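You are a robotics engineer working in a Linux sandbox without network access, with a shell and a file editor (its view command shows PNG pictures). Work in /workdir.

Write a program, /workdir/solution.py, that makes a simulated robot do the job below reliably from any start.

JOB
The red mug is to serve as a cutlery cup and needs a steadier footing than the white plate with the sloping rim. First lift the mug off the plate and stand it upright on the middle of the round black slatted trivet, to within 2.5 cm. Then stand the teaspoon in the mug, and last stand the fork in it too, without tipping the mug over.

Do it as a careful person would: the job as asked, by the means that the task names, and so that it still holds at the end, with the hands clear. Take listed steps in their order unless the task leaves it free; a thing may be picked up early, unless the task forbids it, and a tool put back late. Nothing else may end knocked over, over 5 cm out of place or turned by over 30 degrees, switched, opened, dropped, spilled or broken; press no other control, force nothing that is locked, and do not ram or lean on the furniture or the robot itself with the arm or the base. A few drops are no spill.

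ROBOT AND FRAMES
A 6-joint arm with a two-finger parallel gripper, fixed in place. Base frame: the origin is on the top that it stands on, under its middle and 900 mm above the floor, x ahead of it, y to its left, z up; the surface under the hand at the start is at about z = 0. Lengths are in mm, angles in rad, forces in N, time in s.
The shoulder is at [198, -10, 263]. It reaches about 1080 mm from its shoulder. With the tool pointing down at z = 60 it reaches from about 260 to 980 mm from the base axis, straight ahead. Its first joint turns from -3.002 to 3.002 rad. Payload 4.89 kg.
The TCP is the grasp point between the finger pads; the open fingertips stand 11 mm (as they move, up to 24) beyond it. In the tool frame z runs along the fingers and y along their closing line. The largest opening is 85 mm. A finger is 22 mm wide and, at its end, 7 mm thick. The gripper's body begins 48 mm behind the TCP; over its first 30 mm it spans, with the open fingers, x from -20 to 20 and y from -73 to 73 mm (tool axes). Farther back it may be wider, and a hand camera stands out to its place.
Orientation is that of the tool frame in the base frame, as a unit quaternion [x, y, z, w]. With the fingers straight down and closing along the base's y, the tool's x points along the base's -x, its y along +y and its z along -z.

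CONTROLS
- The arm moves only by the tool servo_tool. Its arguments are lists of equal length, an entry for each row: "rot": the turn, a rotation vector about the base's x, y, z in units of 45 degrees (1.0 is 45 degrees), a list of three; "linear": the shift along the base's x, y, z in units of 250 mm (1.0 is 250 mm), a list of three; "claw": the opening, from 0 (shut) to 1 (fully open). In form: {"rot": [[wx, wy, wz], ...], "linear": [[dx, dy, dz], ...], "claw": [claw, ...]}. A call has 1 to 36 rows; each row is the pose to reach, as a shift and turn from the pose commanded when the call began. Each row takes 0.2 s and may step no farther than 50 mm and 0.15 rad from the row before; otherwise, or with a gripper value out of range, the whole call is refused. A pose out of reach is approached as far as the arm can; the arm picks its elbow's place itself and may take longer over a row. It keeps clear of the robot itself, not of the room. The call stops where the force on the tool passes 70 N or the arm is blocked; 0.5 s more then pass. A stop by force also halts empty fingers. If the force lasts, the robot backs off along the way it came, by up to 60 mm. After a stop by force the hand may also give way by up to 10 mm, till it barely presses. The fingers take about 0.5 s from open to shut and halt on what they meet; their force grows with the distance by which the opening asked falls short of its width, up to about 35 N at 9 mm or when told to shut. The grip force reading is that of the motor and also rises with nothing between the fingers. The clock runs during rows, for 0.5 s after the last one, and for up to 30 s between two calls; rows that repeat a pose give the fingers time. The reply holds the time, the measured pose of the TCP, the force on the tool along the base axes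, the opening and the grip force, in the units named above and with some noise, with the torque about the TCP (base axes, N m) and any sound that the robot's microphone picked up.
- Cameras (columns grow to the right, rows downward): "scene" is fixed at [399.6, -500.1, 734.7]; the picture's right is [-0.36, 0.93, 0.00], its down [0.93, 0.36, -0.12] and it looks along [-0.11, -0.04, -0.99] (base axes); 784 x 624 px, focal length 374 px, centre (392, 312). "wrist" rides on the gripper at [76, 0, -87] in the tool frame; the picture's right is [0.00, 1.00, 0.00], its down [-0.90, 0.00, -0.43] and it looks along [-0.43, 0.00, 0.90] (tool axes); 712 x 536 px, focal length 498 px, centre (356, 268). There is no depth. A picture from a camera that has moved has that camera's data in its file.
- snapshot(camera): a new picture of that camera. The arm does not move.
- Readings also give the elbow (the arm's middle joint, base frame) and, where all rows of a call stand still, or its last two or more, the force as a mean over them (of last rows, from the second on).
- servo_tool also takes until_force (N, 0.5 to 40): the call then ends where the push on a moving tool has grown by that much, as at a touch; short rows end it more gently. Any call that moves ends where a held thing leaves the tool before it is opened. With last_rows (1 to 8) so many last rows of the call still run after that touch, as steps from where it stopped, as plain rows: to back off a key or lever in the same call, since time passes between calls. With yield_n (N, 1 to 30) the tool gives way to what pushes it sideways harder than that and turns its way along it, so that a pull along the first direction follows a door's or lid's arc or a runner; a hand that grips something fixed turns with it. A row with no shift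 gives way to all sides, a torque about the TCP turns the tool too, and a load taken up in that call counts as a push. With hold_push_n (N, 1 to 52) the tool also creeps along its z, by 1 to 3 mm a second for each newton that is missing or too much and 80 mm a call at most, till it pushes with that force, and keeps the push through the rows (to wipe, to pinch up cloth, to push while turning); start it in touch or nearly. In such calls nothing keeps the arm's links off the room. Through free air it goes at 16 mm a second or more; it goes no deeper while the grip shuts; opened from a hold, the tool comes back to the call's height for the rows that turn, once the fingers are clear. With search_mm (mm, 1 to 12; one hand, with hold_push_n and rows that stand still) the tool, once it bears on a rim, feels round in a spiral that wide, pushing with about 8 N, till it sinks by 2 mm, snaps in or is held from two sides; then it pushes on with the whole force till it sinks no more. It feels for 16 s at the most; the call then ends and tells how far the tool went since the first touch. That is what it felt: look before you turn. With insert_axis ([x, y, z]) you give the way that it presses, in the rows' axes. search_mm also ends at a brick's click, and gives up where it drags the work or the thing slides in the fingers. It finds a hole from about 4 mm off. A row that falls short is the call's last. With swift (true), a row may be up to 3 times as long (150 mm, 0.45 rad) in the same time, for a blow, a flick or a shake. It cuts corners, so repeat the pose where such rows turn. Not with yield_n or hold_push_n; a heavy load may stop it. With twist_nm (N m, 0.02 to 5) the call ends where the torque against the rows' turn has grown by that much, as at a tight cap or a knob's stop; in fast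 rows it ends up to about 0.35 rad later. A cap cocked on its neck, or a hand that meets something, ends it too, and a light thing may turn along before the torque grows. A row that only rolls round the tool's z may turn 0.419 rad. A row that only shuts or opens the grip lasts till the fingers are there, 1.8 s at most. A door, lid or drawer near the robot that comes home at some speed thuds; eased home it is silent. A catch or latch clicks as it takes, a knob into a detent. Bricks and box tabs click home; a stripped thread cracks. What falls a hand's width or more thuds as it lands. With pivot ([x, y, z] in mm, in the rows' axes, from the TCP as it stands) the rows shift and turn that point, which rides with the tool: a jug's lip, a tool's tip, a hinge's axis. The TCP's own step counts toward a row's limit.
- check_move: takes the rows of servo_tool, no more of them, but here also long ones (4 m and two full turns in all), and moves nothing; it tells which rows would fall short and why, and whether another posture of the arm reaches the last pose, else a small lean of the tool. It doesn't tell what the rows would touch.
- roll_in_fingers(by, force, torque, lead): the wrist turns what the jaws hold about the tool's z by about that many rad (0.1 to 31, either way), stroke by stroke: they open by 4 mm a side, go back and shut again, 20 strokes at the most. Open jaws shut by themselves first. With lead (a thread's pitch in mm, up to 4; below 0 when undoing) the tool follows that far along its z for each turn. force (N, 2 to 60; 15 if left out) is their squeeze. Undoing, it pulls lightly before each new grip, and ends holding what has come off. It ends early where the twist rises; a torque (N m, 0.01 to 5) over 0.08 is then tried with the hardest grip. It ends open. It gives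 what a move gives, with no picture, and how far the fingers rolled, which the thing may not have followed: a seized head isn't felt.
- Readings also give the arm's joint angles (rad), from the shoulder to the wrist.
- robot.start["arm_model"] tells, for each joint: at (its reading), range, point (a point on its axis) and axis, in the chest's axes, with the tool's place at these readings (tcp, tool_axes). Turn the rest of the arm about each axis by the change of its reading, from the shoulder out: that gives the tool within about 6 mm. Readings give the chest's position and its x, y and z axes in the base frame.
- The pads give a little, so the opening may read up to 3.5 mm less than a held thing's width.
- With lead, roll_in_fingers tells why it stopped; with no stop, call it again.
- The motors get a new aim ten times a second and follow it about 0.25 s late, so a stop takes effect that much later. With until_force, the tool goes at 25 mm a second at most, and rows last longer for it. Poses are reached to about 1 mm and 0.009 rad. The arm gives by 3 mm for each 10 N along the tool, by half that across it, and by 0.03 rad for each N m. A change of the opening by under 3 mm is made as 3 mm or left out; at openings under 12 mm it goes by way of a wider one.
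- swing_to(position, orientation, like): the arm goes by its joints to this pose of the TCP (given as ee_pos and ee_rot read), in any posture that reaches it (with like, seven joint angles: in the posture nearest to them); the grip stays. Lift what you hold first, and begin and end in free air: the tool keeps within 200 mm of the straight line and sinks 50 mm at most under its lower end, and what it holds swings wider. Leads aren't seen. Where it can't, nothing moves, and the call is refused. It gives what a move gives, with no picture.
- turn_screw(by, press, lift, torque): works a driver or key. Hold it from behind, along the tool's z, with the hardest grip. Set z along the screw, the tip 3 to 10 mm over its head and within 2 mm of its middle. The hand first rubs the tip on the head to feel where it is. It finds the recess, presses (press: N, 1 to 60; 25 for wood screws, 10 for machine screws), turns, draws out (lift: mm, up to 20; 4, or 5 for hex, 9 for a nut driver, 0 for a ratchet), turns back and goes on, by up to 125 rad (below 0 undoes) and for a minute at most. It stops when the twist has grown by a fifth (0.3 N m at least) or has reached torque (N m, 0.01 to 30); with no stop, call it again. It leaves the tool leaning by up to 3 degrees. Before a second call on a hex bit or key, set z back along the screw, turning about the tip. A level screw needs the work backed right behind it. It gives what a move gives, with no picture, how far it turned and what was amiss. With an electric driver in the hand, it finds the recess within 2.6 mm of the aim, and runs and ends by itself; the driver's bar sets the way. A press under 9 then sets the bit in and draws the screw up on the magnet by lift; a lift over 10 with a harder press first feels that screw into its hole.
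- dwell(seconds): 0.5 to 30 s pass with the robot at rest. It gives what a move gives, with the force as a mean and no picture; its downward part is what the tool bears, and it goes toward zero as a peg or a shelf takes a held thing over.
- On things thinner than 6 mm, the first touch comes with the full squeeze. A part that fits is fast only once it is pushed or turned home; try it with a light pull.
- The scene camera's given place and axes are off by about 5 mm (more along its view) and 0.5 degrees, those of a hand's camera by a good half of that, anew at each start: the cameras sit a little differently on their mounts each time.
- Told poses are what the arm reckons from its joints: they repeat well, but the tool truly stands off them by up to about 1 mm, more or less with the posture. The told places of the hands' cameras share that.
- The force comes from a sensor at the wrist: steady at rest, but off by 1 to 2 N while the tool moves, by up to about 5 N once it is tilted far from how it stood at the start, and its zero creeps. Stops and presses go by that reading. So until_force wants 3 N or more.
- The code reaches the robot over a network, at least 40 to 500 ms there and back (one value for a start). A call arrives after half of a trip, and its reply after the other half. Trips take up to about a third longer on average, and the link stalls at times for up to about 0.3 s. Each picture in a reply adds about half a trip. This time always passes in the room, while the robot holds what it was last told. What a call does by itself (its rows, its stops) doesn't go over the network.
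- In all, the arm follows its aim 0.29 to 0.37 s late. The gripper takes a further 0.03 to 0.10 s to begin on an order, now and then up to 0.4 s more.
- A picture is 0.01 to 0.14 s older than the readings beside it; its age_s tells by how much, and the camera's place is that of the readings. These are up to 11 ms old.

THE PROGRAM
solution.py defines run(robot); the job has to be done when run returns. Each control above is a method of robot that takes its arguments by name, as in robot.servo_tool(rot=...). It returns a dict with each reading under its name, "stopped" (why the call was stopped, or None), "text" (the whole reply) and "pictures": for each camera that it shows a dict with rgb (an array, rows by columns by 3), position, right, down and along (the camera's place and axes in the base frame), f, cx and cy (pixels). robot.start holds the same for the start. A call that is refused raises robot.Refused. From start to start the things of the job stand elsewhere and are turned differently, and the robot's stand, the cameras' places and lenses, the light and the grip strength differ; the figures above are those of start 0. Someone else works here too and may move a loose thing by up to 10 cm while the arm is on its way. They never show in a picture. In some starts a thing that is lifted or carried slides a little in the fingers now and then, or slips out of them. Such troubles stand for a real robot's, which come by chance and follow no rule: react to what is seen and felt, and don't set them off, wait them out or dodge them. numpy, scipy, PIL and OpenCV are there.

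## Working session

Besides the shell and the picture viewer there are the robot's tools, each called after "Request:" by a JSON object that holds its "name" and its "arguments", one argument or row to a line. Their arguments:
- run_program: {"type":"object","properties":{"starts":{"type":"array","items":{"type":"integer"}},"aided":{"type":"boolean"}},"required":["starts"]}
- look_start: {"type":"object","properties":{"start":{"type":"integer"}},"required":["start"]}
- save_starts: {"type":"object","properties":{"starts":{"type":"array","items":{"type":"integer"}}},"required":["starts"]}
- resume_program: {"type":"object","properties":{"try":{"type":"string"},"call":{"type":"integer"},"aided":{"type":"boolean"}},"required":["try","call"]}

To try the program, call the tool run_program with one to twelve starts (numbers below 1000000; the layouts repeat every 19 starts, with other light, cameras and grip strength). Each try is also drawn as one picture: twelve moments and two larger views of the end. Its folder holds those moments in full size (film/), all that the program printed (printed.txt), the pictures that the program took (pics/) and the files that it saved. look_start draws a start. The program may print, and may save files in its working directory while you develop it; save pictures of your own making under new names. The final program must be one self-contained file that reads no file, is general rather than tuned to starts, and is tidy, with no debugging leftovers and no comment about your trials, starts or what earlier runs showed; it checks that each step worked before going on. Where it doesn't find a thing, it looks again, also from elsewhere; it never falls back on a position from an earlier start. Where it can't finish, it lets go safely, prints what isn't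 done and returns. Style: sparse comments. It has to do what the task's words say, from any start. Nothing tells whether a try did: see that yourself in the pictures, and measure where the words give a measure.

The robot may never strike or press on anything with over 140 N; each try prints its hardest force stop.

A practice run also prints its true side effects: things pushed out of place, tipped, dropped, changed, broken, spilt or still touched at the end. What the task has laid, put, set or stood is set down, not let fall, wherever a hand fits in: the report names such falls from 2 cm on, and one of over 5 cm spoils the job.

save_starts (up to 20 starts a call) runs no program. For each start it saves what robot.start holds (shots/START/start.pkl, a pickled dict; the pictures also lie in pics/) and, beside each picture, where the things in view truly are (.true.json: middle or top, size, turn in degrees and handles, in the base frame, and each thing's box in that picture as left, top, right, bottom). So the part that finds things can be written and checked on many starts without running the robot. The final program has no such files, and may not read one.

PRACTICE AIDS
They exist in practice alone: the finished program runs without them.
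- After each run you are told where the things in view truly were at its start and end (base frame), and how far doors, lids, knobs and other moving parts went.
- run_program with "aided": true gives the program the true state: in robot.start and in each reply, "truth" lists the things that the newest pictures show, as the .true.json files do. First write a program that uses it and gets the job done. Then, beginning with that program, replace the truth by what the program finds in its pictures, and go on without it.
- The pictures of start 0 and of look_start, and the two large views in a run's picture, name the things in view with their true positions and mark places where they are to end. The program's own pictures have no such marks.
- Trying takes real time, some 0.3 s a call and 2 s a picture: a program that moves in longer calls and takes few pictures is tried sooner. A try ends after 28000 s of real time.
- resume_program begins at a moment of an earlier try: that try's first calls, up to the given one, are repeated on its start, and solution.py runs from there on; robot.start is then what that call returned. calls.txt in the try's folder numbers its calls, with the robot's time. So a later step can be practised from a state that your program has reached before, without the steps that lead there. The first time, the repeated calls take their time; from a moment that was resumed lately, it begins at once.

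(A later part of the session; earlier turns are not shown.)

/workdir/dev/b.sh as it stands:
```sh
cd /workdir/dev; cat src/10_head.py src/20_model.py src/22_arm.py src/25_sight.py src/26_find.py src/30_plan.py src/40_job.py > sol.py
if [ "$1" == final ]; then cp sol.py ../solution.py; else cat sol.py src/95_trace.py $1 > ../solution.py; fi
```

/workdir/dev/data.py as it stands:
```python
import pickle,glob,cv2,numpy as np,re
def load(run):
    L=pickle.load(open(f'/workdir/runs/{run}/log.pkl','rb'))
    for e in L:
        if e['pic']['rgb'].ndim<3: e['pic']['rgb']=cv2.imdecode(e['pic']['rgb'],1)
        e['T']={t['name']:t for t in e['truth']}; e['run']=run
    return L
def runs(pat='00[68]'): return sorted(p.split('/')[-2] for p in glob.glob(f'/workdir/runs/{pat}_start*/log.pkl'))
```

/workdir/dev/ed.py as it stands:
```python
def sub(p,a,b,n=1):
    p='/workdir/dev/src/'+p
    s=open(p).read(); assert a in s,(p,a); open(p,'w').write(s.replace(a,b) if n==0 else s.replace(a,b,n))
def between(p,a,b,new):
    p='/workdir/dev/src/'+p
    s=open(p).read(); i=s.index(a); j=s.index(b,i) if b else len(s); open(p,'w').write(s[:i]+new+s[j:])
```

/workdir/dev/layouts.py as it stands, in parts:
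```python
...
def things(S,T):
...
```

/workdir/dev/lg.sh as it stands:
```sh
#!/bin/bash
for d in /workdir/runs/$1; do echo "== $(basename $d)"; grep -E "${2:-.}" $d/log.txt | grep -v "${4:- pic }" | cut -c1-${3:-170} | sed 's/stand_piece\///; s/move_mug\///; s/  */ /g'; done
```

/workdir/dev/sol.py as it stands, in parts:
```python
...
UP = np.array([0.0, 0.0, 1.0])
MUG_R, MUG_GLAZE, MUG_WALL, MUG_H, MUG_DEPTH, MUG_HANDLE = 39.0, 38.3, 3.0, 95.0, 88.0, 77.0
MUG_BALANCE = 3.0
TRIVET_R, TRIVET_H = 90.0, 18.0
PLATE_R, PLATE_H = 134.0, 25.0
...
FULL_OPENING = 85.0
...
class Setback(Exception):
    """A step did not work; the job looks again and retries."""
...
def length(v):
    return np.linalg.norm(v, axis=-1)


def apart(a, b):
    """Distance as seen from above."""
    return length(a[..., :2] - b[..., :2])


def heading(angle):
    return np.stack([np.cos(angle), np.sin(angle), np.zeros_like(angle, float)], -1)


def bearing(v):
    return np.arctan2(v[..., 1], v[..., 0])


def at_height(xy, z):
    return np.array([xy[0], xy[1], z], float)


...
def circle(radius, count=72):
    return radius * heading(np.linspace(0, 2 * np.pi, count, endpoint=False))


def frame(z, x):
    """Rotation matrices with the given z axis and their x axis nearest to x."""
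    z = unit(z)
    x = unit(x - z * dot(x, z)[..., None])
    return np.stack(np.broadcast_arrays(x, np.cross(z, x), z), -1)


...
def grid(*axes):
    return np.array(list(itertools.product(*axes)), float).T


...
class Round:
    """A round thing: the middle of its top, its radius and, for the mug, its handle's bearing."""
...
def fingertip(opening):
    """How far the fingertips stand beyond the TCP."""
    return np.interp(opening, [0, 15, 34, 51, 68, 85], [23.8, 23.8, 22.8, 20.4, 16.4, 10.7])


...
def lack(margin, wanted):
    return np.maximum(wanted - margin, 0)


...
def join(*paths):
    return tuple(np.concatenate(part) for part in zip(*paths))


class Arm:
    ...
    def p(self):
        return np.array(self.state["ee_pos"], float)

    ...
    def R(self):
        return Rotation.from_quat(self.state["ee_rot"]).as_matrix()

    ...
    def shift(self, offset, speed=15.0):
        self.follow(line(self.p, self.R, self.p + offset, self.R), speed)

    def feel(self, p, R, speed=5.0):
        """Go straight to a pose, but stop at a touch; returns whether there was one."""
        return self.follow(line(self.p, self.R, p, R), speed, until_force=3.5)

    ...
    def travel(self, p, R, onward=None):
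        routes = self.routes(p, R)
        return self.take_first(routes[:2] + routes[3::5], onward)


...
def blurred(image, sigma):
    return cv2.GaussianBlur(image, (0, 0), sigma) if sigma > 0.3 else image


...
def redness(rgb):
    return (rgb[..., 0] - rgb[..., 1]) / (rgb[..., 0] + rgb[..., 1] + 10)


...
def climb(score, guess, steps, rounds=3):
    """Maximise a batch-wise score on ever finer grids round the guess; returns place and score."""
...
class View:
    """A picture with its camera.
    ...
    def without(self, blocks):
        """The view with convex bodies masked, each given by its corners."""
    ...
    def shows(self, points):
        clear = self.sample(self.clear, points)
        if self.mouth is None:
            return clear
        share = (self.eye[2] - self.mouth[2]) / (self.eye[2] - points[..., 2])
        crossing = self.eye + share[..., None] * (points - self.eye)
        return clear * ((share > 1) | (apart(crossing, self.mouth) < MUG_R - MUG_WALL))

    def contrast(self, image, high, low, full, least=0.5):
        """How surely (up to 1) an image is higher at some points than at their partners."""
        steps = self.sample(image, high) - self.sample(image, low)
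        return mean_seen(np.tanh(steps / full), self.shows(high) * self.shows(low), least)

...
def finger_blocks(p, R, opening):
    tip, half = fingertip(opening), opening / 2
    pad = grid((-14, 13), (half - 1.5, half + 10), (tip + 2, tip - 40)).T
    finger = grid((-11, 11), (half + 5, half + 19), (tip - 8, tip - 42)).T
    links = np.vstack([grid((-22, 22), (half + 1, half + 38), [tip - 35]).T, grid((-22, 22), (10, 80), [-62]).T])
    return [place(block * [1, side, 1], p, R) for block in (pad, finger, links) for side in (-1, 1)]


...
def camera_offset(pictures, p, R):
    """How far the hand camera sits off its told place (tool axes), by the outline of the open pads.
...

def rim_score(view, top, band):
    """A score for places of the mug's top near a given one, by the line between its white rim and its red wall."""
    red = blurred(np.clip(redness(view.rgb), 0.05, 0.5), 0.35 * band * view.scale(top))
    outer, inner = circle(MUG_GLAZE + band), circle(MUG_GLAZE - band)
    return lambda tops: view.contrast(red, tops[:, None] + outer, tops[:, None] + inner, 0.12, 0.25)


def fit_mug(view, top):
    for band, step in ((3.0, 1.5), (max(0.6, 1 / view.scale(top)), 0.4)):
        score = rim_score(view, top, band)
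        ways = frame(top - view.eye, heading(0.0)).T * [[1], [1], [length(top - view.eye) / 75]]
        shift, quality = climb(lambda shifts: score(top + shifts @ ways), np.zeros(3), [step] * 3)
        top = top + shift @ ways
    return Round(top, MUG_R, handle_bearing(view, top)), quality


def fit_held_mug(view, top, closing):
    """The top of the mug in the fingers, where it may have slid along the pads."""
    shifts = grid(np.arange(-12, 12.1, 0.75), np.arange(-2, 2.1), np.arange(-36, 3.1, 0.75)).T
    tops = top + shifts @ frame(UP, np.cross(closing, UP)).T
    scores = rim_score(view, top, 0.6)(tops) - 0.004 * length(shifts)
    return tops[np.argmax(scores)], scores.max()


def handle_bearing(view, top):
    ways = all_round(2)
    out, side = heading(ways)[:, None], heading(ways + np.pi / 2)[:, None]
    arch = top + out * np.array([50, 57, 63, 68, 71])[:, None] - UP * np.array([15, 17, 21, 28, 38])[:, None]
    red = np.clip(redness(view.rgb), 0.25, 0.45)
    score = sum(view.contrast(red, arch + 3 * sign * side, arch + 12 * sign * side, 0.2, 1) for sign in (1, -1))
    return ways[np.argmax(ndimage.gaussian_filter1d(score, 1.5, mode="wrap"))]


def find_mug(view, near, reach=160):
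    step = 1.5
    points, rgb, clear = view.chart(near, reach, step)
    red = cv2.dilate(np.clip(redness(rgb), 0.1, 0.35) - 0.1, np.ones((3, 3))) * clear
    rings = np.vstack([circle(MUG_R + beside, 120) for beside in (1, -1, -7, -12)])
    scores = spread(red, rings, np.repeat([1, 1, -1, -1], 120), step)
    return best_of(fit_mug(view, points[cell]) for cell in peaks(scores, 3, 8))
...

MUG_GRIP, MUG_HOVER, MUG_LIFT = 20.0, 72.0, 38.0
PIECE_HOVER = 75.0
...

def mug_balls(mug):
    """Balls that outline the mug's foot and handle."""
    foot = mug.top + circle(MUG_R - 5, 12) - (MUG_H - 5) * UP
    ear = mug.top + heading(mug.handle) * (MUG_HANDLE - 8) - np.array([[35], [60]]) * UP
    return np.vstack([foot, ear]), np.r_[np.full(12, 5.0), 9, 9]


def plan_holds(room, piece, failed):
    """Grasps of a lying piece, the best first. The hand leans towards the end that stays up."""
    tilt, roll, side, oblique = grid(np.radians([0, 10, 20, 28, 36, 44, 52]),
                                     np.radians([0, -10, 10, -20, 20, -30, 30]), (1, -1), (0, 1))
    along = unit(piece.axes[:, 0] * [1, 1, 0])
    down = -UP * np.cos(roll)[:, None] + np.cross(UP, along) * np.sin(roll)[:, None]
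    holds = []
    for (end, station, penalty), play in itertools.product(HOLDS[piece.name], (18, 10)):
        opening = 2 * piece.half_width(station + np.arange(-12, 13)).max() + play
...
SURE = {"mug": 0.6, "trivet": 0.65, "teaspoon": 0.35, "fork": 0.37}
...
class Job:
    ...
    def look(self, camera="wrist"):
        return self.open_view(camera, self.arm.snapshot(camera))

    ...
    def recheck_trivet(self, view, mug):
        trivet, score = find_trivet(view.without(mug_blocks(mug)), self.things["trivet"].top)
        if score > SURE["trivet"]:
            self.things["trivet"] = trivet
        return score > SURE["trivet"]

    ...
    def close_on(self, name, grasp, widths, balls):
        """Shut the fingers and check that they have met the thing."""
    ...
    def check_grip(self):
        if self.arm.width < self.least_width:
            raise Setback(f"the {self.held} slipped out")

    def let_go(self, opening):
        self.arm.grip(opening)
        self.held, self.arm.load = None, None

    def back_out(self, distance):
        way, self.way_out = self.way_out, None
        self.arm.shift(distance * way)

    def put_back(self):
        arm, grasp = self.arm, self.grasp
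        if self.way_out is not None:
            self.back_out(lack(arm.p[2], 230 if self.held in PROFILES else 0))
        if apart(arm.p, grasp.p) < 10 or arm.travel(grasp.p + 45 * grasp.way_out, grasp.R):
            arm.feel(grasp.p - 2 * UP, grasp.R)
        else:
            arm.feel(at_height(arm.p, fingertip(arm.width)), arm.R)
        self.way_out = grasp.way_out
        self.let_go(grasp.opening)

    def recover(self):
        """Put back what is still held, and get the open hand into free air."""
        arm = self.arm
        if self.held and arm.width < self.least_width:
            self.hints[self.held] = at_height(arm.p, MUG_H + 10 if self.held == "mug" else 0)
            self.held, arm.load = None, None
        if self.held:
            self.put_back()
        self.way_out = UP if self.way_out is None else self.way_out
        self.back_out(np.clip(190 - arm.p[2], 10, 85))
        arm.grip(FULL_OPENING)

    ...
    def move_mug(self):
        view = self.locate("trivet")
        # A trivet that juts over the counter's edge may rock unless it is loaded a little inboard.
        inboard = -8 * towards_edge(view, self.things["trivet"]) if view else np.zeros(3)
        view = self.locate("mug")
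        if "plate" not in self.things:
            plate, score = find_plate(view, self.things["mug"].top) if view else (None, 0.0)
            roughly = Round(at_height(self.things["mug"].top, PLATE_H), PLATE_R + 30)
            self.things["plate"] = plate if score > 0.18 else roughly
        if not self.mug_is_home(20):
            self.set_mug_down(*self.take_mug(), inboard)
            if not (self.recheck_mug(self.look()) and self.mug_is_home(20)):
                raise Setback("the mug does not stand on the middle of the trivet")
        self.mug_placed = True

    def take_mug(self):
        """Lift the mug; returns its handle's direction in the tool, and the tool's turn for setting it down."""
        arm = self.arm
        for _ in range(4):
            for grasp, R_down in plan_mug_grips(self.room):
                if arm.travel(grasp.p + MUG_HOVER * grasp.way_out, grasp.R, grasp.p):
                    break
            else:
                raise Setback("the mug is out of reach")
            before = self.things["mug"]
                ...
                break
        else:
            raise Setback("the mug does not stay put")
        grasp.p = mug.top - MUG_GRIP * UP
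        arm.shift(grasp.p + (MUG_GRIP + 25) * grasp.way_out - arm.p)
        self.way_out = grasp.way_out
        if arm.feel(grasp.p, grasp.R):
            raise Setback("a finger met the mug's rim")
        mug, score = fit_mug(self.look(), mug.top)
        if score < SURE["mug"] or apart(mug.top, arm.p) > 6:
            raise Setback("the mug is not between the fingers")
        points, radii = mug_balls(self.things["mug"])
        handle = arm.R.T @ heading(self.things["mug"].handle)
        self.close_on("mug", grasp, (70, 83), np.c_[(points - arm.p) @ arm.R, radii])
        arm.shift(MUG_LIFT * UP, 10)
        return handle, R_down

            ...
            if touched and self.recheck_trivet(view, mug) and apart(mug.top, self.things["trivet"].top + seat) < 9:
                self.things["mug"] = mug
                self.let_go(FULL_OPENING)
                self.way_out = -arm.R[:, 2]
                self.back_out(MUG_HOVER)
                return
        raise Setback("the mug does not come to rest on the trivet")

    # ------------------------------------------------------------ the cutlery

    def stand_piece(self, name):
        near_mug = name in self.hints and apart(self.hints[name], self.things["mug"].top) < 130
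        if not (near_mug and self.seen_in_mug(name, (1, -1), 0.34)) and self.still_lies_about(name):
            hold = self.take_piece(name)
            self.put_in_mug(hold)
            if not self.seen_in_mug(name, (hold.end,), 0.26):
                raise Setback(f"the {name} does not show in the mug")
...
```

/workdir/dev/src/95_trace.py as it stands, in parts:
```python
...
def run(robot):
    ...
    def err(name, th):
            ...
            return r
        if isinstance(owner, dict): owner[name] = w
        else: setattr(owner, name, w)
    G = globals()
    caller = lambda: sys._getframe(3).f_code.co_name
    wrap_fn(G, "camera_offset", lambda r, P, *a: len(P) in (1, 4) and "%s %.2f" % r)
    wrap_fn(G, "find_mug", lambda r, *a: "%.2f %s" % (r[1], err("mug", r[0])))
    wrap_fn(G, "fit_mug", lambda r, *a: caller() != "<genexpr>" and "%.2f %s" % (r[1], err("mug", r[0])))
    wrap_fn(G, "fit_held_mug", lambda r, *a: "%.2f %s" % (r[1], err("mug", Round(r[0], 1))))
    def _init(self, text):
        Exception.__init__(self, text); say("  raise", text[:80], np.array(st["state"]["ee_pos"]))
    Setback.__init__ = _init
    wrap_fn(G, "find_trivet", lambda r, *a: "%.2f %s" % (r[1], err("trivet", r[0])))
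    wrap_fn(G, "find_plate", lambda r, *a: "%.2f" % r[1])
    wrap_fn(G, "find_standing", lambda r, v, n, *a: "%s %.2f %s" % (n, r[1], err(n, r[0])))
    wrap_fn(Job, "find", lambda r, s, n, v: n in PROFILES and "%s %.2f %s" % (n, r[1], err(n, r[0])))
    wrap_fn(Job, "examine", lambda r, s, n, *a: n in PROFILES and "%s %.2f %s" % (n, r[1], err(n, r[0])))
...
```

View /workdir/dev/a.png

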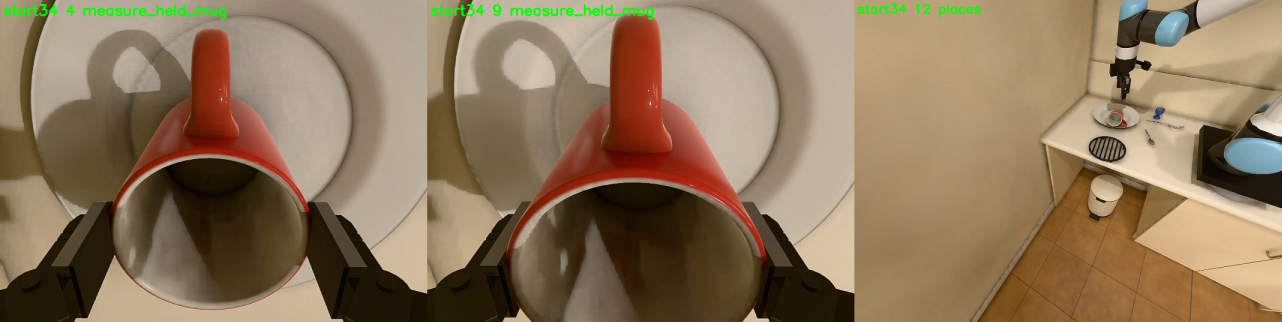

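```bash
cd /workdir/dev && cat > e1.py <<'EOF'
from ed import *
J='40_job.py'
sub('30_plan.py','MUG_GRIP, MUG_HOVER, MUG_LIFT = 20.0, 72.0, 38.0','MUG_GRIP, MUG_HOVER, MUG_HOP = 33.0, 85.0, 50.0\nCARRY_HEIGHT = PLATE_H + 8')
sub('26_find.py','''np.arange(-36, 3.1, 0.75)).T''','''np.arange(-46, 3.1, 0.75)).T''')
sub('26_find.py','''- 0.004 * length(shifts)''','''- length(shifts * [0.015, 0.01, 0.003])''')
between(J,'''        mug, score = fit_mug(self.look(), mug.top)
        if score < SURE["mug"] or apart(mug.top, arm.p) > 6:''','''    # ------------------------------------------------------------ the cutlery''','''        if fit_held_mug(self.look(), mug.top, arm.R[:, 1])[1] < 0.5:
            raise Setback("the mug is not between the fingers")
        self.close_on("mug", grasp, (70, 83), None)
        return arm.R.T @ heading(mug.handle), R_down

    def held_mug(self, handle):
        """Measure the mug in the fingers in a new picture; returns it, and whether the trivet shows."""
        arm, view = self.arm, self.look()
        self.check_grip()
        top, score = fit_held_mug(view, arm.p + MUG_GRIP * UP, arm.R[:, 1])
        if score < 0.4:
            raise Setback("the mug sits askew in the fingers")
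        mug = Round(top, MUG_R, bearing(arm.R @ handle))
        return mug, self.recheck_trivet(view, mug)

    def carry_mug(self, handle, R, inboard):
        """Go in short, guarded hops, so low that a mug that slips lands while still between the pads."""
        arm = self.arm
        seat = inboard - MUG_BALANCE * R @ handle
        arm.shift((CARRY_HEIGHT + MUG_H - MUG_GRIP - arm.p[2]) * UP, 10)
        touched = False
        for _ in range(25):
            mug, trivet_shows = self.held_mug(handle)
            if mug.top[2] < arm.p[2] + MUG_GRIP - 14 and apart(arm.p, self.grasp.p) < 10:
                raise Setback("the mug has slid in the fingers")
            way = (self.things["trivet"].top + seat - mug.top) * [1, 1, 0]
            if length(way) < 5:
                break
            rise = lack(mug.top[2] - MUG_H, CARRY_HEIGHT)
            if rise > 5 or touched:
                arm.shift(max(rise, 6) * UP, 10)
            share = 1 / np.ceil(length(way) / MUG_HOP)
            turn = share * Rotation.from_matrix(R @ arm.R.T).as_rotvec()
            touched = arm.feel(arm.p + share * way, Rotation.from_rotvec(turn).as_matrix() @ arm.R)
        if not trivet_shows or length(way) >= 5:
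            raise Setback("the mug does not get to the middle of the trivet")

    def set_mug_down(self, handle):
        arm = self.arm
        if not arm.feel(at_height(arm.p, TRIVET_H + MUG_H - MUG_GRIP - 12), arm.R, 4.0):
            raise Setback("the mug does not come to rest on the trivet")
        self.things["mug"], _ = self.held_mug(handle)
        self.let_go(FULL_OPENING)
        self.way_out = -arm.R[:, 2]
        self.back_out(MUG_HOVER)

''')
sub(J,'''            self.set_mug_down(*self.take_mug(), inboard)
''','''            handle, R = self.take_mug()
            self.carry_mug(handle, R, inboard)
            self.set_mug_down(handle)
''')
sub(J,'''"""Lift the mug; returns''','''"""Grip the mug; returns''')
between(J,'    def put_back(self):','    def recover','''    def put_back(self):
        arm, grasp = self.arm, self.grasp
        if self.held == "mug":
            if apart(arm.p, self.things["trivet"].top) > TRIVET_R - MUG_R:
                arm.shift(10 * UP)
                arm.feel(at_height(grasp.p, arm.p[2]), arm.R)
            arm.feel(at_height(arm.p, MUG_H - MUG_GRIP - 10), arm.R)
        else:
            if self.way_out is not None:
                self.back_out(lack(arm.p[2], 230))
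            if apart(arm.p, grasp.p) < 10 or arm.travel(grasp.p + 45 * grasp.way_out, grasp.R):
                arm.feel(grasp.p - 2 * UP, grasp.R)
            else:
                arm.feel(at_height(arm.p, fingertip(arm.width)), arm.R)
        self.way_out = grasp.way_out
        self.let_go(grasp.opening)

''')
between('30_plan.py','def mug_balls','def plan_holds','')
sub('95_trace.py','''"%.2f %s" % (r[1], err("mug", Round(r[0], 1))))''','''"%.2f %s sag %.0f at %s" % (r[1], err("mug", Round(r[0], 1)), a[1][2] - r[0][2], np.round(a[1] - MUG_GRIP * UP)))''')
EOF
python e1.py; cat > mugonly.py <<'EOF'


Job.stand_piece = lambda self, name: self.stood.append(name)
PATIENCE = 7
EOF
./b.sh mugonly.py; grep -n "def take_mug" -A34 sol.py | tail -16
```

```text
1381-        arm.shift(grasp.p + (MUG_GRIP + 25) * grasp.way_out - arm.p)
1382-        self.way_out = grasp.way_out
1383-        if arm.feel(grasp.p, grasp.R):
1384-            raise Setback("a finger met the mug's rim")
1385-        if fit_held_mug(self.look(), mug.top, arm.R[:, 1])[1] < 0.5:
1386-            raise Setback("the mug is not between the fingers")
1387-        self.close_on("mug", grasp, (70, 83), None)
1388-        return arm.R.T @ heading(mug.handle), R_down
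1389-
1390-    def held_mug(self, handle):
1391-        """Measure the mug in the fingers in a new picture; returns it, and whether the trivet shows."""
1392-        arm, view = self.arm, self.look()
1393-        self.check_grip()
1394-        top, score = fit_held_mug(view, arm.p + MUG_GRIP * UP, arm.R[:, 1])
1395-        if score < 0.4:
1396-            raise Setback("the mug sits askew in the fingers")
```

Request:
{"name": "run_program", "arguments": {
  "starts": [32,34,12,9,29,36],
  "aided": true
}}

```text
start 32: the program ran to its end; ended at 55 s after 36 calls; force stops 0; side effects: none; picture: runs/023_start32/film.png
truly, at the start (base frame, mm): mug middle [548.0, -256.0, 54.0], turned -180.0 degrees; trivet middle [734.0, 39.0, 9.0], turned -5.0 degrees; teaspoon middle [378.0, -23.0, 7.0], turned 174.0 degrees; clean mug top [566.0, -256.0, 13.0], turned -180.0 degrees; fork middle [298.0, -225.0, 11.0], turned -82.0 degrees
truly, at the end (base frame, mm): mug middle [720.0, 38.0, 66.0], turned 180.0 degrees; trivet middle [734.0, 39.0, 9.0], turned -5.0 degrees; teaspoon middle [378.0, -23.0, 7.0], turned 174.0 degrees; clean mug top [737.0, 38.0, 25.0], turned 180.0 degrees; fork middle [298.0, -225.0, 11.0], turned -82.0 degrees; dinner plate middle [584.0, -230.0, 13.0], turned -180.0 degrees
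Done: the mug stands 4 mm from the trivet's middle, with the teaspoon and the fork in it.

start 34: the program ran to its end; ended at 58 s after 35 calls; force stops 0; side effects: none; picture: runs/023_start34/film.png
truly, at the start (base frame, mm): mug middle [545.0, -250.0, 54.0], turned -180.0 degrees; trivet middle [510.0, 67.0, 9.0], turned -80.0 degrees; teaspoon middle [350.0, -131.0, 7.0], turned 115.0 degrees; clean mug top [563.0, -250.0, 13.0], turned -180.0 degrees; fork middle [297.0, -292.0, 11.0], turned -179.0 degrees; dinner plate middle [566.0, -230.0, 13.0], turned 180.0 degrees; egg cup middle [346.0, -350.0, 31.0], turned 180.0 degrees
truly, at the end (base frame, mm): mug middle [493.0, 56.0, 66.0], turned -179.0 degrees; trivet middle [510.0, 67.0, 9.0], turned -80.0 degrees; teaspoon middle [350.0, -131.0, 7.0], turned 115.0 degrees; clean mug top [511.0, 56.0, 25.0], turned -179.0 degrees; fork middle [297.0, -292.0, 11.0], turned -179.0 degrees; dinner plate middle [566.0, -230.0, 13.0], turned 180.0 degrees
Done: the mug stands 10 mm from the trivet's middle, with the teaspoon and the fork in it.

start 12: the program ran to its end; ended at 57 s after 37 calls; force stops 0; side effects: none; picture: runs/023_start12/film.png
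truly, at the start (base frame, mm): mug middle [532.0, -231.0, 54.0], turned -180.0 degrees; trivet middle [752.0, 87.0, 9.0], turned 91.0 degrees; teaspoon middle [365.0, 41.0, 7.0], turned -129.0 degrees; clean mug top [550.0, -231.0, 13.0], turned -180.0 degrees; fork middle [305.0, -106.0, 11.0], turned -24.0 degrees; dinner plate middle [589.0, -230.0, 13.0], turned -180.0 degrees; egg cup middle [369.0, -350.0, 31.0], turned 180.0 degrees
truly, at the end (base frame, mm): mug middle [739.0, 79.0, 66.0], turned -180.0 degrees; trivet middle [752.0, 87.0, 9.0], turned 91.0 degrees; teaspoon middle [365.0, 41.0, 7.0], turned -129.0 degrees; clean mug top [757.0, 79.0, 25.0], turned -180.0 degrees; fork middle [305.0, -106.0, 11.0], turned -24.0 degrees; dinner plate middle [589.0, -230.0, 13.0], turned 180.0 degrees
Done: the mug stands 6 mm from the trivet's middle, with the teaspoon and the fork in it.

start 9: the program ran to its end; ended at 89 s after 54 calls; force stops 0; side effects: none; picture: runs/023_start9/film.png
truly, at the start (base frame, mm): mug middle [530.0, -144.0, 54.0], turned -180.0 degrees; trivet middle [661.0, 160.0, 9.0], turned 116.0 degrees; teaspoon middle [412.0, 168.0, 7.0], turned -162.0 degrees; clean mug top [548.0, -144.0, 13.0], turned -180.0 degrees; fork middle [317.0, 26.0, 11.0], turned -12.0 degrees; dinner plate middle [565.0, -130.0, 13.0], turned 180.0 degrees; egg cup middle [345.0, -250.0, 31.0], turned 180.0 degrees
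truly, at the end (base frame, mm): mug middle [645.0, 149.0, 66.0], turned 180.0 degrees; trivet middle [661.0, 160.0, 9.0], turned 116.0 degrees; teaspoon middle [412.0, 168.0, 7.0], turned -162.0 degrees; clean mug top [663.0, 149.0, 25.0], turned 180.0 degrees; fork middle [317.0, 26.0, 11.0], turned -12.0 degrees; dinner plate middle [565.0, -130.0, 13.0], turned 180.0 degrees
Setback: stopped in row 5: the held thing left the tool.
Done: the mug stands 9 mm from the trivet's middle, with the teaspoon and the fork in it.

start 29: the program ran to its end; ended at 51 s after 34 calls; force stops 0; side effects: none; picture: runs/023_start29/film.png
truly, at the start (base frame, mm): mug middle [498.0, -255.0, 54.0], turned -180.0 degrees; trivet middle [514.0, 54.0, 9.0], turned -77.0 degrees; teaspoon middle [350.0, 50.0, 7.0], turned -90.0 degrees; clean mug top [516.0, -255.0, 13.0], turned -180.0 degrees; fork middle [267.0, -34.0, 11.0], turned -69.0 degrees; egg cup middle [300.0, -350.0, 31.0], turned 180.0 degrees; dinner plate middle [520.0, -230.0, 13.0], turned 180.0 degrees
truly, at the end (base frame, mm): mug middle [501.0, 42.0, 66.0], turned -180.0 degrees; trivet middle [514.0, 54.0, 9.0], turned -77.0 degrees; teaspoon middle [350.0, 50.0, 7.0], turned -90.0 degrees; clean mug top [519.0, 42.0, 25.0], turned -180.0 degrees; fork middle [267.0, -34.0, 11.0], turned -69.0 degrees; dinner plate middle [520.0, -230.0, 13.0], turned -180.0 degrees
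Done: the mug stands 11 mm from the trivet's middle, with the teaspoon and the fork in it.

start 36: the program ran to its end; ended at 50 s after 33 calls; force stops 0; side effects: none; picture: runs/023_start36/film.png
truly, at the start (base frame, mm): mug middle [659.0, -208.0, 54.0], turned -180.0 degrees; trivet middle [641.0, 69.0, 9.0], turned -83.0 degrees; teaspoon middle [423.0, 60.0, 7.0], turned 92.0 degrees; clean mug top [677.0, -208.0, 13.0], turned -180.0 degrees; fork middle [305.0, -156.0, 11.0], turned -110.0 degrees; dinner plate middle [676.0, -180.0, 13.0], turned 180.0 degrees; egg cup middle [456.0, -300.0, 31.0], turned 180.0 degrees
truly, at the end (base frame, mm): mug middle [624.0, 67.0, 66.0], turned -180.0 degrees; trivet middle [641.0, 69.0, 9.0], turned -83.0 degrees; teaspoon middle [423.0, 60.0, 7.0], turned 92.0 degrees; clean mug top [642.0, 67.0, 25.0], turned -180.0 degrees; fork middle [305.0, -156.0, 11.0], turned -110.0 degrees; dinner plate middle [676.0, -180.0, 13.0], turned 180.0 degrees; egg cup middle [456.0, -300.0, 31.0], turned 180.0 degrees
Done: the mug stands 2 mm from the trivet's middle, with the teaspoon and the fork in it.
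```

```bash
cd /workdir/dev && ./lg.sh '023_*' 'held_mug|close_on mug|##|STOP' 110 ' pic \|raise' | sed 's/stopped in row//; s/the held thing left the tool; the commande/LEFT/; s/the force on the tool changed by as much//; s/fit_held_mug//'
```

```text
== 023_start12
 17  0.75 err [ 4.4 -0.6 -5.1] tilt 0 sag 5 at [ 551. -231. 68.]
 19 close_on mug w 78.7 off [ 0.6 -0.7 1.5] tau 0
 21  0.71 err [ 3.7 0.1 -6.4] tilt 0 sag 8 at [ 551. -230. 93.]
 26  0.72 err [ 3.4 -0. -4.1] tilt 0 sag 7 at [ 577. -192. 104.]
 29  0.71 err [ 3.8 -0. -6.1] tilt 0 sag 8 at [ 602. -153. 103.]
 32  0.72 err [ 3.2 -0.1 -4.7] tilt 0 sag 8 at [ 628. -114. 103.]
 36  0.72 err [ 3. 0.3 -4.8] tilt 0 sag 8 at [654. -76. 104.]
 39  0.72 err [ 3.1 -1.2 -4.6] tilt 0 sag 8 at [680. -37. 104.]
 42  0.71 err [ 2.9 -0.4 -5.1] tilt 0 sag 8 at [706. 3. 104.]
 46  0.72 err [ 3.3 -0.4 -5.2] tilt 0 sag 8 at [732. 41. 104.]
 49  0.72 err [ 3.6 -0.4 -4.8] tilt 0 sag 8 at [758. 80. 104.]
 52 STOP  7:  a [] at [758.9 79.5 83.3] w 76.8 F [
 52  0.72 err [ 3.6 0.5 -5.5] tilt 0 sag 8 at [759. 80. 83.]
 56 ## Done: the mug stands 6 mm from the trivet's middle, with the teaspoon and the fork in it.
== 023_start29
 19  0.82 err [ 2.2 0.1 -3.8] tilt 0 sag 2 at [ 516. -255. 67.]
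 21 close_on mug w 79.2 off [ 0.1 -0.2 1.7] tau 0
 23  0.76 err [ 0.2 0.3 -1.3] tilt 0 sag 3 at [ 516. -255. 93.]
 27  0.77 err [ 0.7 0.1 -0.7] tilt 0 sag 2 at [ 517. -206. 100.]
 30  0.76 err [ 1. -0.2 -0.8] tilt 0 sag 3 at [ 516. -156. 99.]
 33  0.85 err [-2. -0.3 -4.2] tilt 2 sag 11 at [ 516. -106. 100.]
 38  0.85 err [-1.1 -0.5 -4.3] tilt 2 sag 11 at [516. -56. 105.]
 41  0.85 err [-1.6 -0.1 -4.9] tilt 2 sag 12 at [516. -7. 106.]
 44  0.85 err [-0.5 0.3 -5.3] tilt 2 sag 12 at [516. 42. 106.]
 46 STOP  6:  a [] at [516.3 42.2 90. ] w 77.2 F [
 46  0.85 err [-1.9 0.2 -4.5] tilt 2 sag 12 at [516. 42. 90.]
 50 ## Done: the mug stands 11 mm from the trivet's middle, with the teaspoon and the fork in it.
== 023_start32
 19  0.72 err [ 1.6 -1.2 -1.1] tilt 0 sag 1 at [ 566. -256. 68.]
 21 close_on mug w 79.1 off [ 0.2 -0.1 0.8] tau 0
 23  0.67 err [ 4.8 -1.3 -7. ] tilt 0 sag 9 at [ 566. -256. 94.]
 28  0.68 err [ 3.6 -1.2 -6.2] tilt 0 sag 8 at [ 590. -214. 104.]
 31  0.67 err [ 4.7 -1.7 -6.8] tilt 0 sag 9 at [ 613. -173. 104.]
 34  0.68 err [ 3.8 -1.5 -5.3] tilt 0 sag 8 at [ 637. -130. 104.]
 37  0.68 err [ 3.8 -1.6 -5.3] tilt 0 sag 8 at [661. -89. 104.]
 40  0.67 err [ 2.1 0.5 -1.6] tilt 0 sag 4 at [684. -46. 104.]
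 44  0.82 err [ 3.2 -0.5 -10.4] tilt 2 sag 19 at [709. -6. 105.]
 48  0.81 err [ 1. -0.2 -7.8] tilt 2 sag 17 at [734. 37. 114.]
 51 STOP  8:  a [] at [735.1 36.8 91.1] w 77.3 F [
 51  0.81 err [ 1.6 -0.2 -7.7] tilt 2 sag 17 at [735. 37. 91.]
 55 ## Done: the mug stands 4 mm from the trivet's middle, with the teaspoon and the fork in it.
== 023_start34
 21  0.80 err [ 2.2 -0.7 -2.6] tilt 0 sag 2 at [ 564. -250. 67.]
 23 close_on mug w 79.6 off [0.3 0.1 0.9] tau 0
 25  0.76 err [ 3.6 -0.6 -6.8] tilt 0 sag 8 at [ 564. -250. 94.]
 30  0.76 err [ 3.5 -0.2 -6.7] tilt 0 sag 8 at [ 557. -206. 104.]
 33  0.76 err [ 3.5 -1.1 -6.5] tilt 0 sag 8 at [ 550. -162. 104.]
 37  0.76 err [ 3.4 0. -7.3] tilt 0 sag 8 at [ 542. -118. 103.]
 40  0.75 err [ 4.9 -0.6 -8.3] tilt 0 sag 10 at [535. -74. 104.]
 43  0.76 err [ 3.7 -0.4 -6.9] tilt 0 sag 9 at [527. -30. 103.]
 47  0.75 err [ 4. 0.1 -8.5] tilt 0 sag 10 at [520. 14. 104.]
 50  0.75 err [ 4.8 -0.3 -7.7] tilt 1 sag 9 at [512. 57. 104.]
 53 STOP  8:  a [] at [512.3 56.6 82.3] w 77.3 F [
 53  0.76 err [ 3.8 -0.3 -7.2] tilt 1 sag 8 at [512. 57. 82.]
 58 ## Done: the mug stands 10 mm from the trivet's middle, with the teaspoon and the fork in it.
== 023_start36
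 18  0.77 err [ 3.5 -1.8 -2.9] tilt 0 sag 3 at [ 678. -209. 68.]
 20 close_on mug w 78.4 off [0.8 0.1 1.3] tau 0
 22  0.73 err [ 3.7 -0.5 -3.7] tilt 0 sag 6 at [ 678. -208. 94.]
 27  0.71 err [ 4.2 -0.7 -5.2] tilt 0 sag 8 at [ 672. -163. 102.]
 30  0.72 err [ 3.7 -1.4 -3.8] tilt 0 sag 6 at [ 666. -117. 101.]
 34  0.72 err [ 4.2 -0.2 -4.3] tilt 0 sag 7 at [660. -71. 102.]
 37  0.73 err [ 3.6 -1.1 -4.7] tilt 0 sag 7 at [654. -26. 101.]
 40  0.72 err [ 4.6 -1.2 -5.1] tilt 0 sag 8 at [648. 19. 102.]
 44  0.83 err [ 1.6 -0.4 -7.1] tilt 2 sag 14 at [641. 67. 102.]
 46 STOP  5:  a [] at [641.4 66.6 89.7] w 77.2 F [
 46  0.83 err [ 1.6 -0.4 -7. ] tilt 2 sag 14 at [641. 67. 90.]
 50 ## Done: the mug stands 2 mm from the trivet's middle, with the teaspoon and the fork in it.
== 023_start9
 19  0.81 err [ 2.7 -1.1 -4.4] tilt 0 sag 4 at [ 548. -144. 68.]
 22 close_on mug w 78.0 off [-0. 0.1 1.4] tau 0
 24  0.73 err [ 4.5 -0.6 -7.5] tilt 0 sag 9 at [ 548. -144. 94.]
 30 STOP  9:  a [] at [ 564.7 -101.3 105.2] w 77.5 
 30  0.54 err [ 0.2 -0.3 -1.6] tilt 0 sag 38 at [ 565. -101. 105.]
 32 STOP  5: LEFT [] at [ 564.9 -101.3 131.9] w 66.0 
 32 ## Setback:  5: the held thing left the tool.
 53  0.81 err [ 3.3 -1.2 -5.4] tilt 0 sag 5 at [564. -97. 67.]
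 55 close_on mug w 79.5 off [ 0.3 -0.1 0.3] tau 0
 57  0.73 err [ 4.2 -0.4 -8. ] tilt 0 sag 10 at [564. -97. 94.]
 63  0.73 err [ 2.4 -1.3 -3.6] tilt 0 sag 6 at [581. -56. 105.]
 66  0.74 err [ 4.1 -0.8 -7.1] tilt 0 sag 9 at [598. -16. 105.]
 70  0.74 err [ 3.7 -0.5 -6.7] tilt 0 sag 9 at [614. 26. 106.]
 73  0.74 err [ 3.8 -0.5 -7.3] tilt 0 sag 9 at [631. 66. 105.]
 77  0.74 err [ 4.6 -0.5 -7.2] tilt 0 sag 9 at [648. 108. 105.]
 80  0.73 err [ 3. -0.3 -7.8] tilt 0 sag 9 at [663. 149. 105.]
 84 STOP  8:  a [] at [663.4 148.6 82.1] w 76.8 F [
 84  0.73 err [ 2.1 -1.4 -5.2] tilt 0 sag 6 at [663. 149. 82.]
 89 ## Done: the mug stands 9 mm from the trivet's middle, with the teaspoon and the fork in it.
```

```bash
cd /workdir/dev && cat > e1.py <<'EOF'
from ed import *
between('26_find.py','def rim_score','def handle_bearing','''def fit_mug(view, top):
    """Fit the line between the mug's white rim and its red wall."""
    red, scale = np.clip(redness(view.rgb), 0.05, 0.5), view.scale(top)
    for band, step in ((3.0, 1.5), (max(0.6, 1 / scale), 0.4)):
        image = blurred(red, 0.35 * band * scale)
        ways = frame(top - view.eye, heading(0.0)).T * [[1], [1], [length(top - view.eye) / 75]]

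        def score(shifts):
            tops = (top + shifts @ ways)[:, None]
            return view.contrast(image, tops + circle(MUG_GLAZE + band), tops + circle(MUG_GLAZE - band), 0.12, 0.25)

        shift, quality = climb(score, np.zeros(3), [step] * 3)
        top = top + shift @ ways
    return Round(top, MUG_R, handle_bearing(view, top)), quality


def fit_held_mug(view, top, closing):
    """The top of the mug between the fingers, where it may have slid along the pads, by its near rim and its sides."""
    shifts = grid(np.arange(-12, 12.1, 0.75), np.arange(-2, 2.1), np.arange(-46, 3.1, 0.75)).T
    tops = (top + shifts @ frame(UP, np.cross(closing, UP)).T)[:, None]
    red = blurred(np.clip(redness(view.rgb), 0.05, 0.5), 2.0)
    facing = bearing(view.eye - tops)
    near = heading(facing + np.linspace(-1.1, 1.1, 20))
    rim = view.contrast(red, tops + (MUG_GLAZE + 0.8) * near, tops + (MUG_GLAZE - 0.8) * near, 0.12)
    sides = heading(facing + np.arccos(MUG_R / apart(view.eye, tops).clip(MUG_R)) * np.repeat([1, -1], 8))
    axis = tops - np.tile(np.linspace(10, 60, 8), 2)[:, None] * UP
    wall = view.contrast(red, axis + (MUG_R - 1.5) * sides, axis + (MUG_R + 1.5) * sides, 0.3, 0.3)
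    scores = 0.6 * rim + 0.4 * wall - 0.002 * length(shifts)
    return tops[np.argmax(scores), 0], scores.max()


''')
EOF
python e1.py; ./b.sh; cat > t30.py <<'EOF'
import sys,glob,os
from data import *
from sol import *
np.set_printoptions(precision=0,suppress=True)
for d in sorted(glob.glob('../runs/02[23]_start*')+glob.glob('../runs/01[467]_start12')+glob.glob('../runs/021_start3[5789]')):
    run=os.path.basename(d)
    try: L=load(run)
    except Exception as e: continue
    P=[e for e in L if e['cam']=='wrist' and e['width']>84 and e['p'][2]>100][:3]
    off,sc=camera_offset([e['pic'] for e in P],P[0]['p'],P[0]['R'])
    out=[]; g=33 if run[:3]=='023' else 20; last=None
    for e in L:
        if e['cam']=='wrist' and (70<e['width']<82 or e['tag'].endswith('take_mug') and e['p'][2]<90):
            t=[t for t in e['truth'] if t['name']=='mug']
            if not t: continue
            t=t[0]; c=np.array(t['centre']); true=at_height(c-18.5*heading(np.radians(t['yaw'])),c[2]+47.5)
            sag=e['p'][2]+g-true[2]; key=(round(sag/4),e['width']>83)
            if key==last: continue
            last=key
            v=View(e['pic']); v.eye+=e['R']@off; v=v.without(finger_blocks(e['p'],e['R'],e['width']))
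            top,s=fit_held_mug(v,e['p']+g*UP,e['R'][:,1])
            out.append('%.2f sag %.0f %s'%(s,sag,(top-true).round()))
    print(run,' | '.join(out[:5]))
EOF
python t30.py
```

```text
014_start12 0.52 sag 6 [ 4.  1. -6.] | 0.85 sag 8 [ 0. -1. -0.]
016_start12 0.88 sag -0 [ 0. -1. -1.] | 0.85 sag 0 [ 0.  0. -0.] | 0.85 sag -0 [-0.  0.  1.] | 0.83 sag 18 [-1. -1.  4.]
017_start12 0.85 sag -0 [ 1.  0. -1.] | 0.86 sag 0 [0. 0. 0.] | 0.87 sag 5 [-0. -0. -2.]
021_start35 0.81 sag -1 [ 0.  1. -2.] | 0.83 sag -0 [ 0.  1. -0.] | 0.84 sag 9 [-2.  2. -1.]
021_start37 0.85 sag -1 [ 0.  0. -0.] | 0.85 sag -1 [ 0.  1. -1.]
021_start39 0.87 sag -2 [-0. -1. -1.] | 0.88 sag -1 [ 0.  0. -0.]
022_start32 0.83 sag -1 [ 0. -0. -0.] | 0.85 sag -1 [ 0. -0. -0.] | 0.86 sag 0 [0. 1. 1.] | 0.80 sag 27 [-1.  0.  1.] | 0.86 sag -0 [-1.  0.  0.]
022_start34 0.85 sag -1 [ 0. -0. -1.] | 0.79 sag 25 [-0. -0.  1.] | 0.85 sag -1 [ 1.  0. -2.] | 0.86 sag 0 [ 1.  0. -1.]
022_start36 0.87 sag -0 [ 0. -1.  0.] | 0.86 sag 1 [ 1. -1. -1.]
022_start40 0.83 sag 0 [2. 0. 0.] | 0.83 sag 1 [ 3.  1. -1.] | 0.90 sag 4 [0. 1. 0.]
022_start41 0.90 sag -1 [ 1.  1. -2.] | 0.90 sag -1 [ 0.  0. -0.]
022_start50 0.88 sag -1 [ 1. -1. -2.] | 0.87 sag -0 [ 1. -0. -1.]
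023_start12 0.89 sag -1 [ 1. -1. -1.] | 0.87 sag 3 [ 1. -1. -1.]
023_start29 0.84 sag -2 [ 1. -1. -2.] | 0.85 sag 2 [ 0. -1. -1.] | 0.84 sag 2 [ 1. -1. -1.] | 0.86 sag 9 [-1. -0. -5.] | 0.86 sag 10 [-1. -0. -3.]
023_start32 0.84 sag -0 [ 0. -0.  0.] | 0.85 sag 3 [ 1. -0. -1.] | 0.86 sag 10 [-1. -0. -2.]
023_start34 0.84 sag -2 [ 0.  0. -1.] | 0.85 sag 2 [ 1.  0. -1.] | 0.87 sag 2 [ 0.  1. -2.] | 0.90 sag 2 [ 0.  0. -0.] | 0.87 sag 2 [-0.  0. -1.]
023_start36 0.89 sag 0 [ 0. -1.  1.] | 0.87 sag 3 [ 1. -0.  1.] | 0.87 sag 9 [-1. -0. -1.]
023_start9 0.87 sag -0 [ 1.  0. -1.] | 0.86 sag 2 [ 2. -1. -1.] | 0.80 sag 37 [ 0. -0.  0.] | 0.89 sag -1 [ 1. -0. -1.] | 0.88 sag 2 [ 0. -0. -2.]
```

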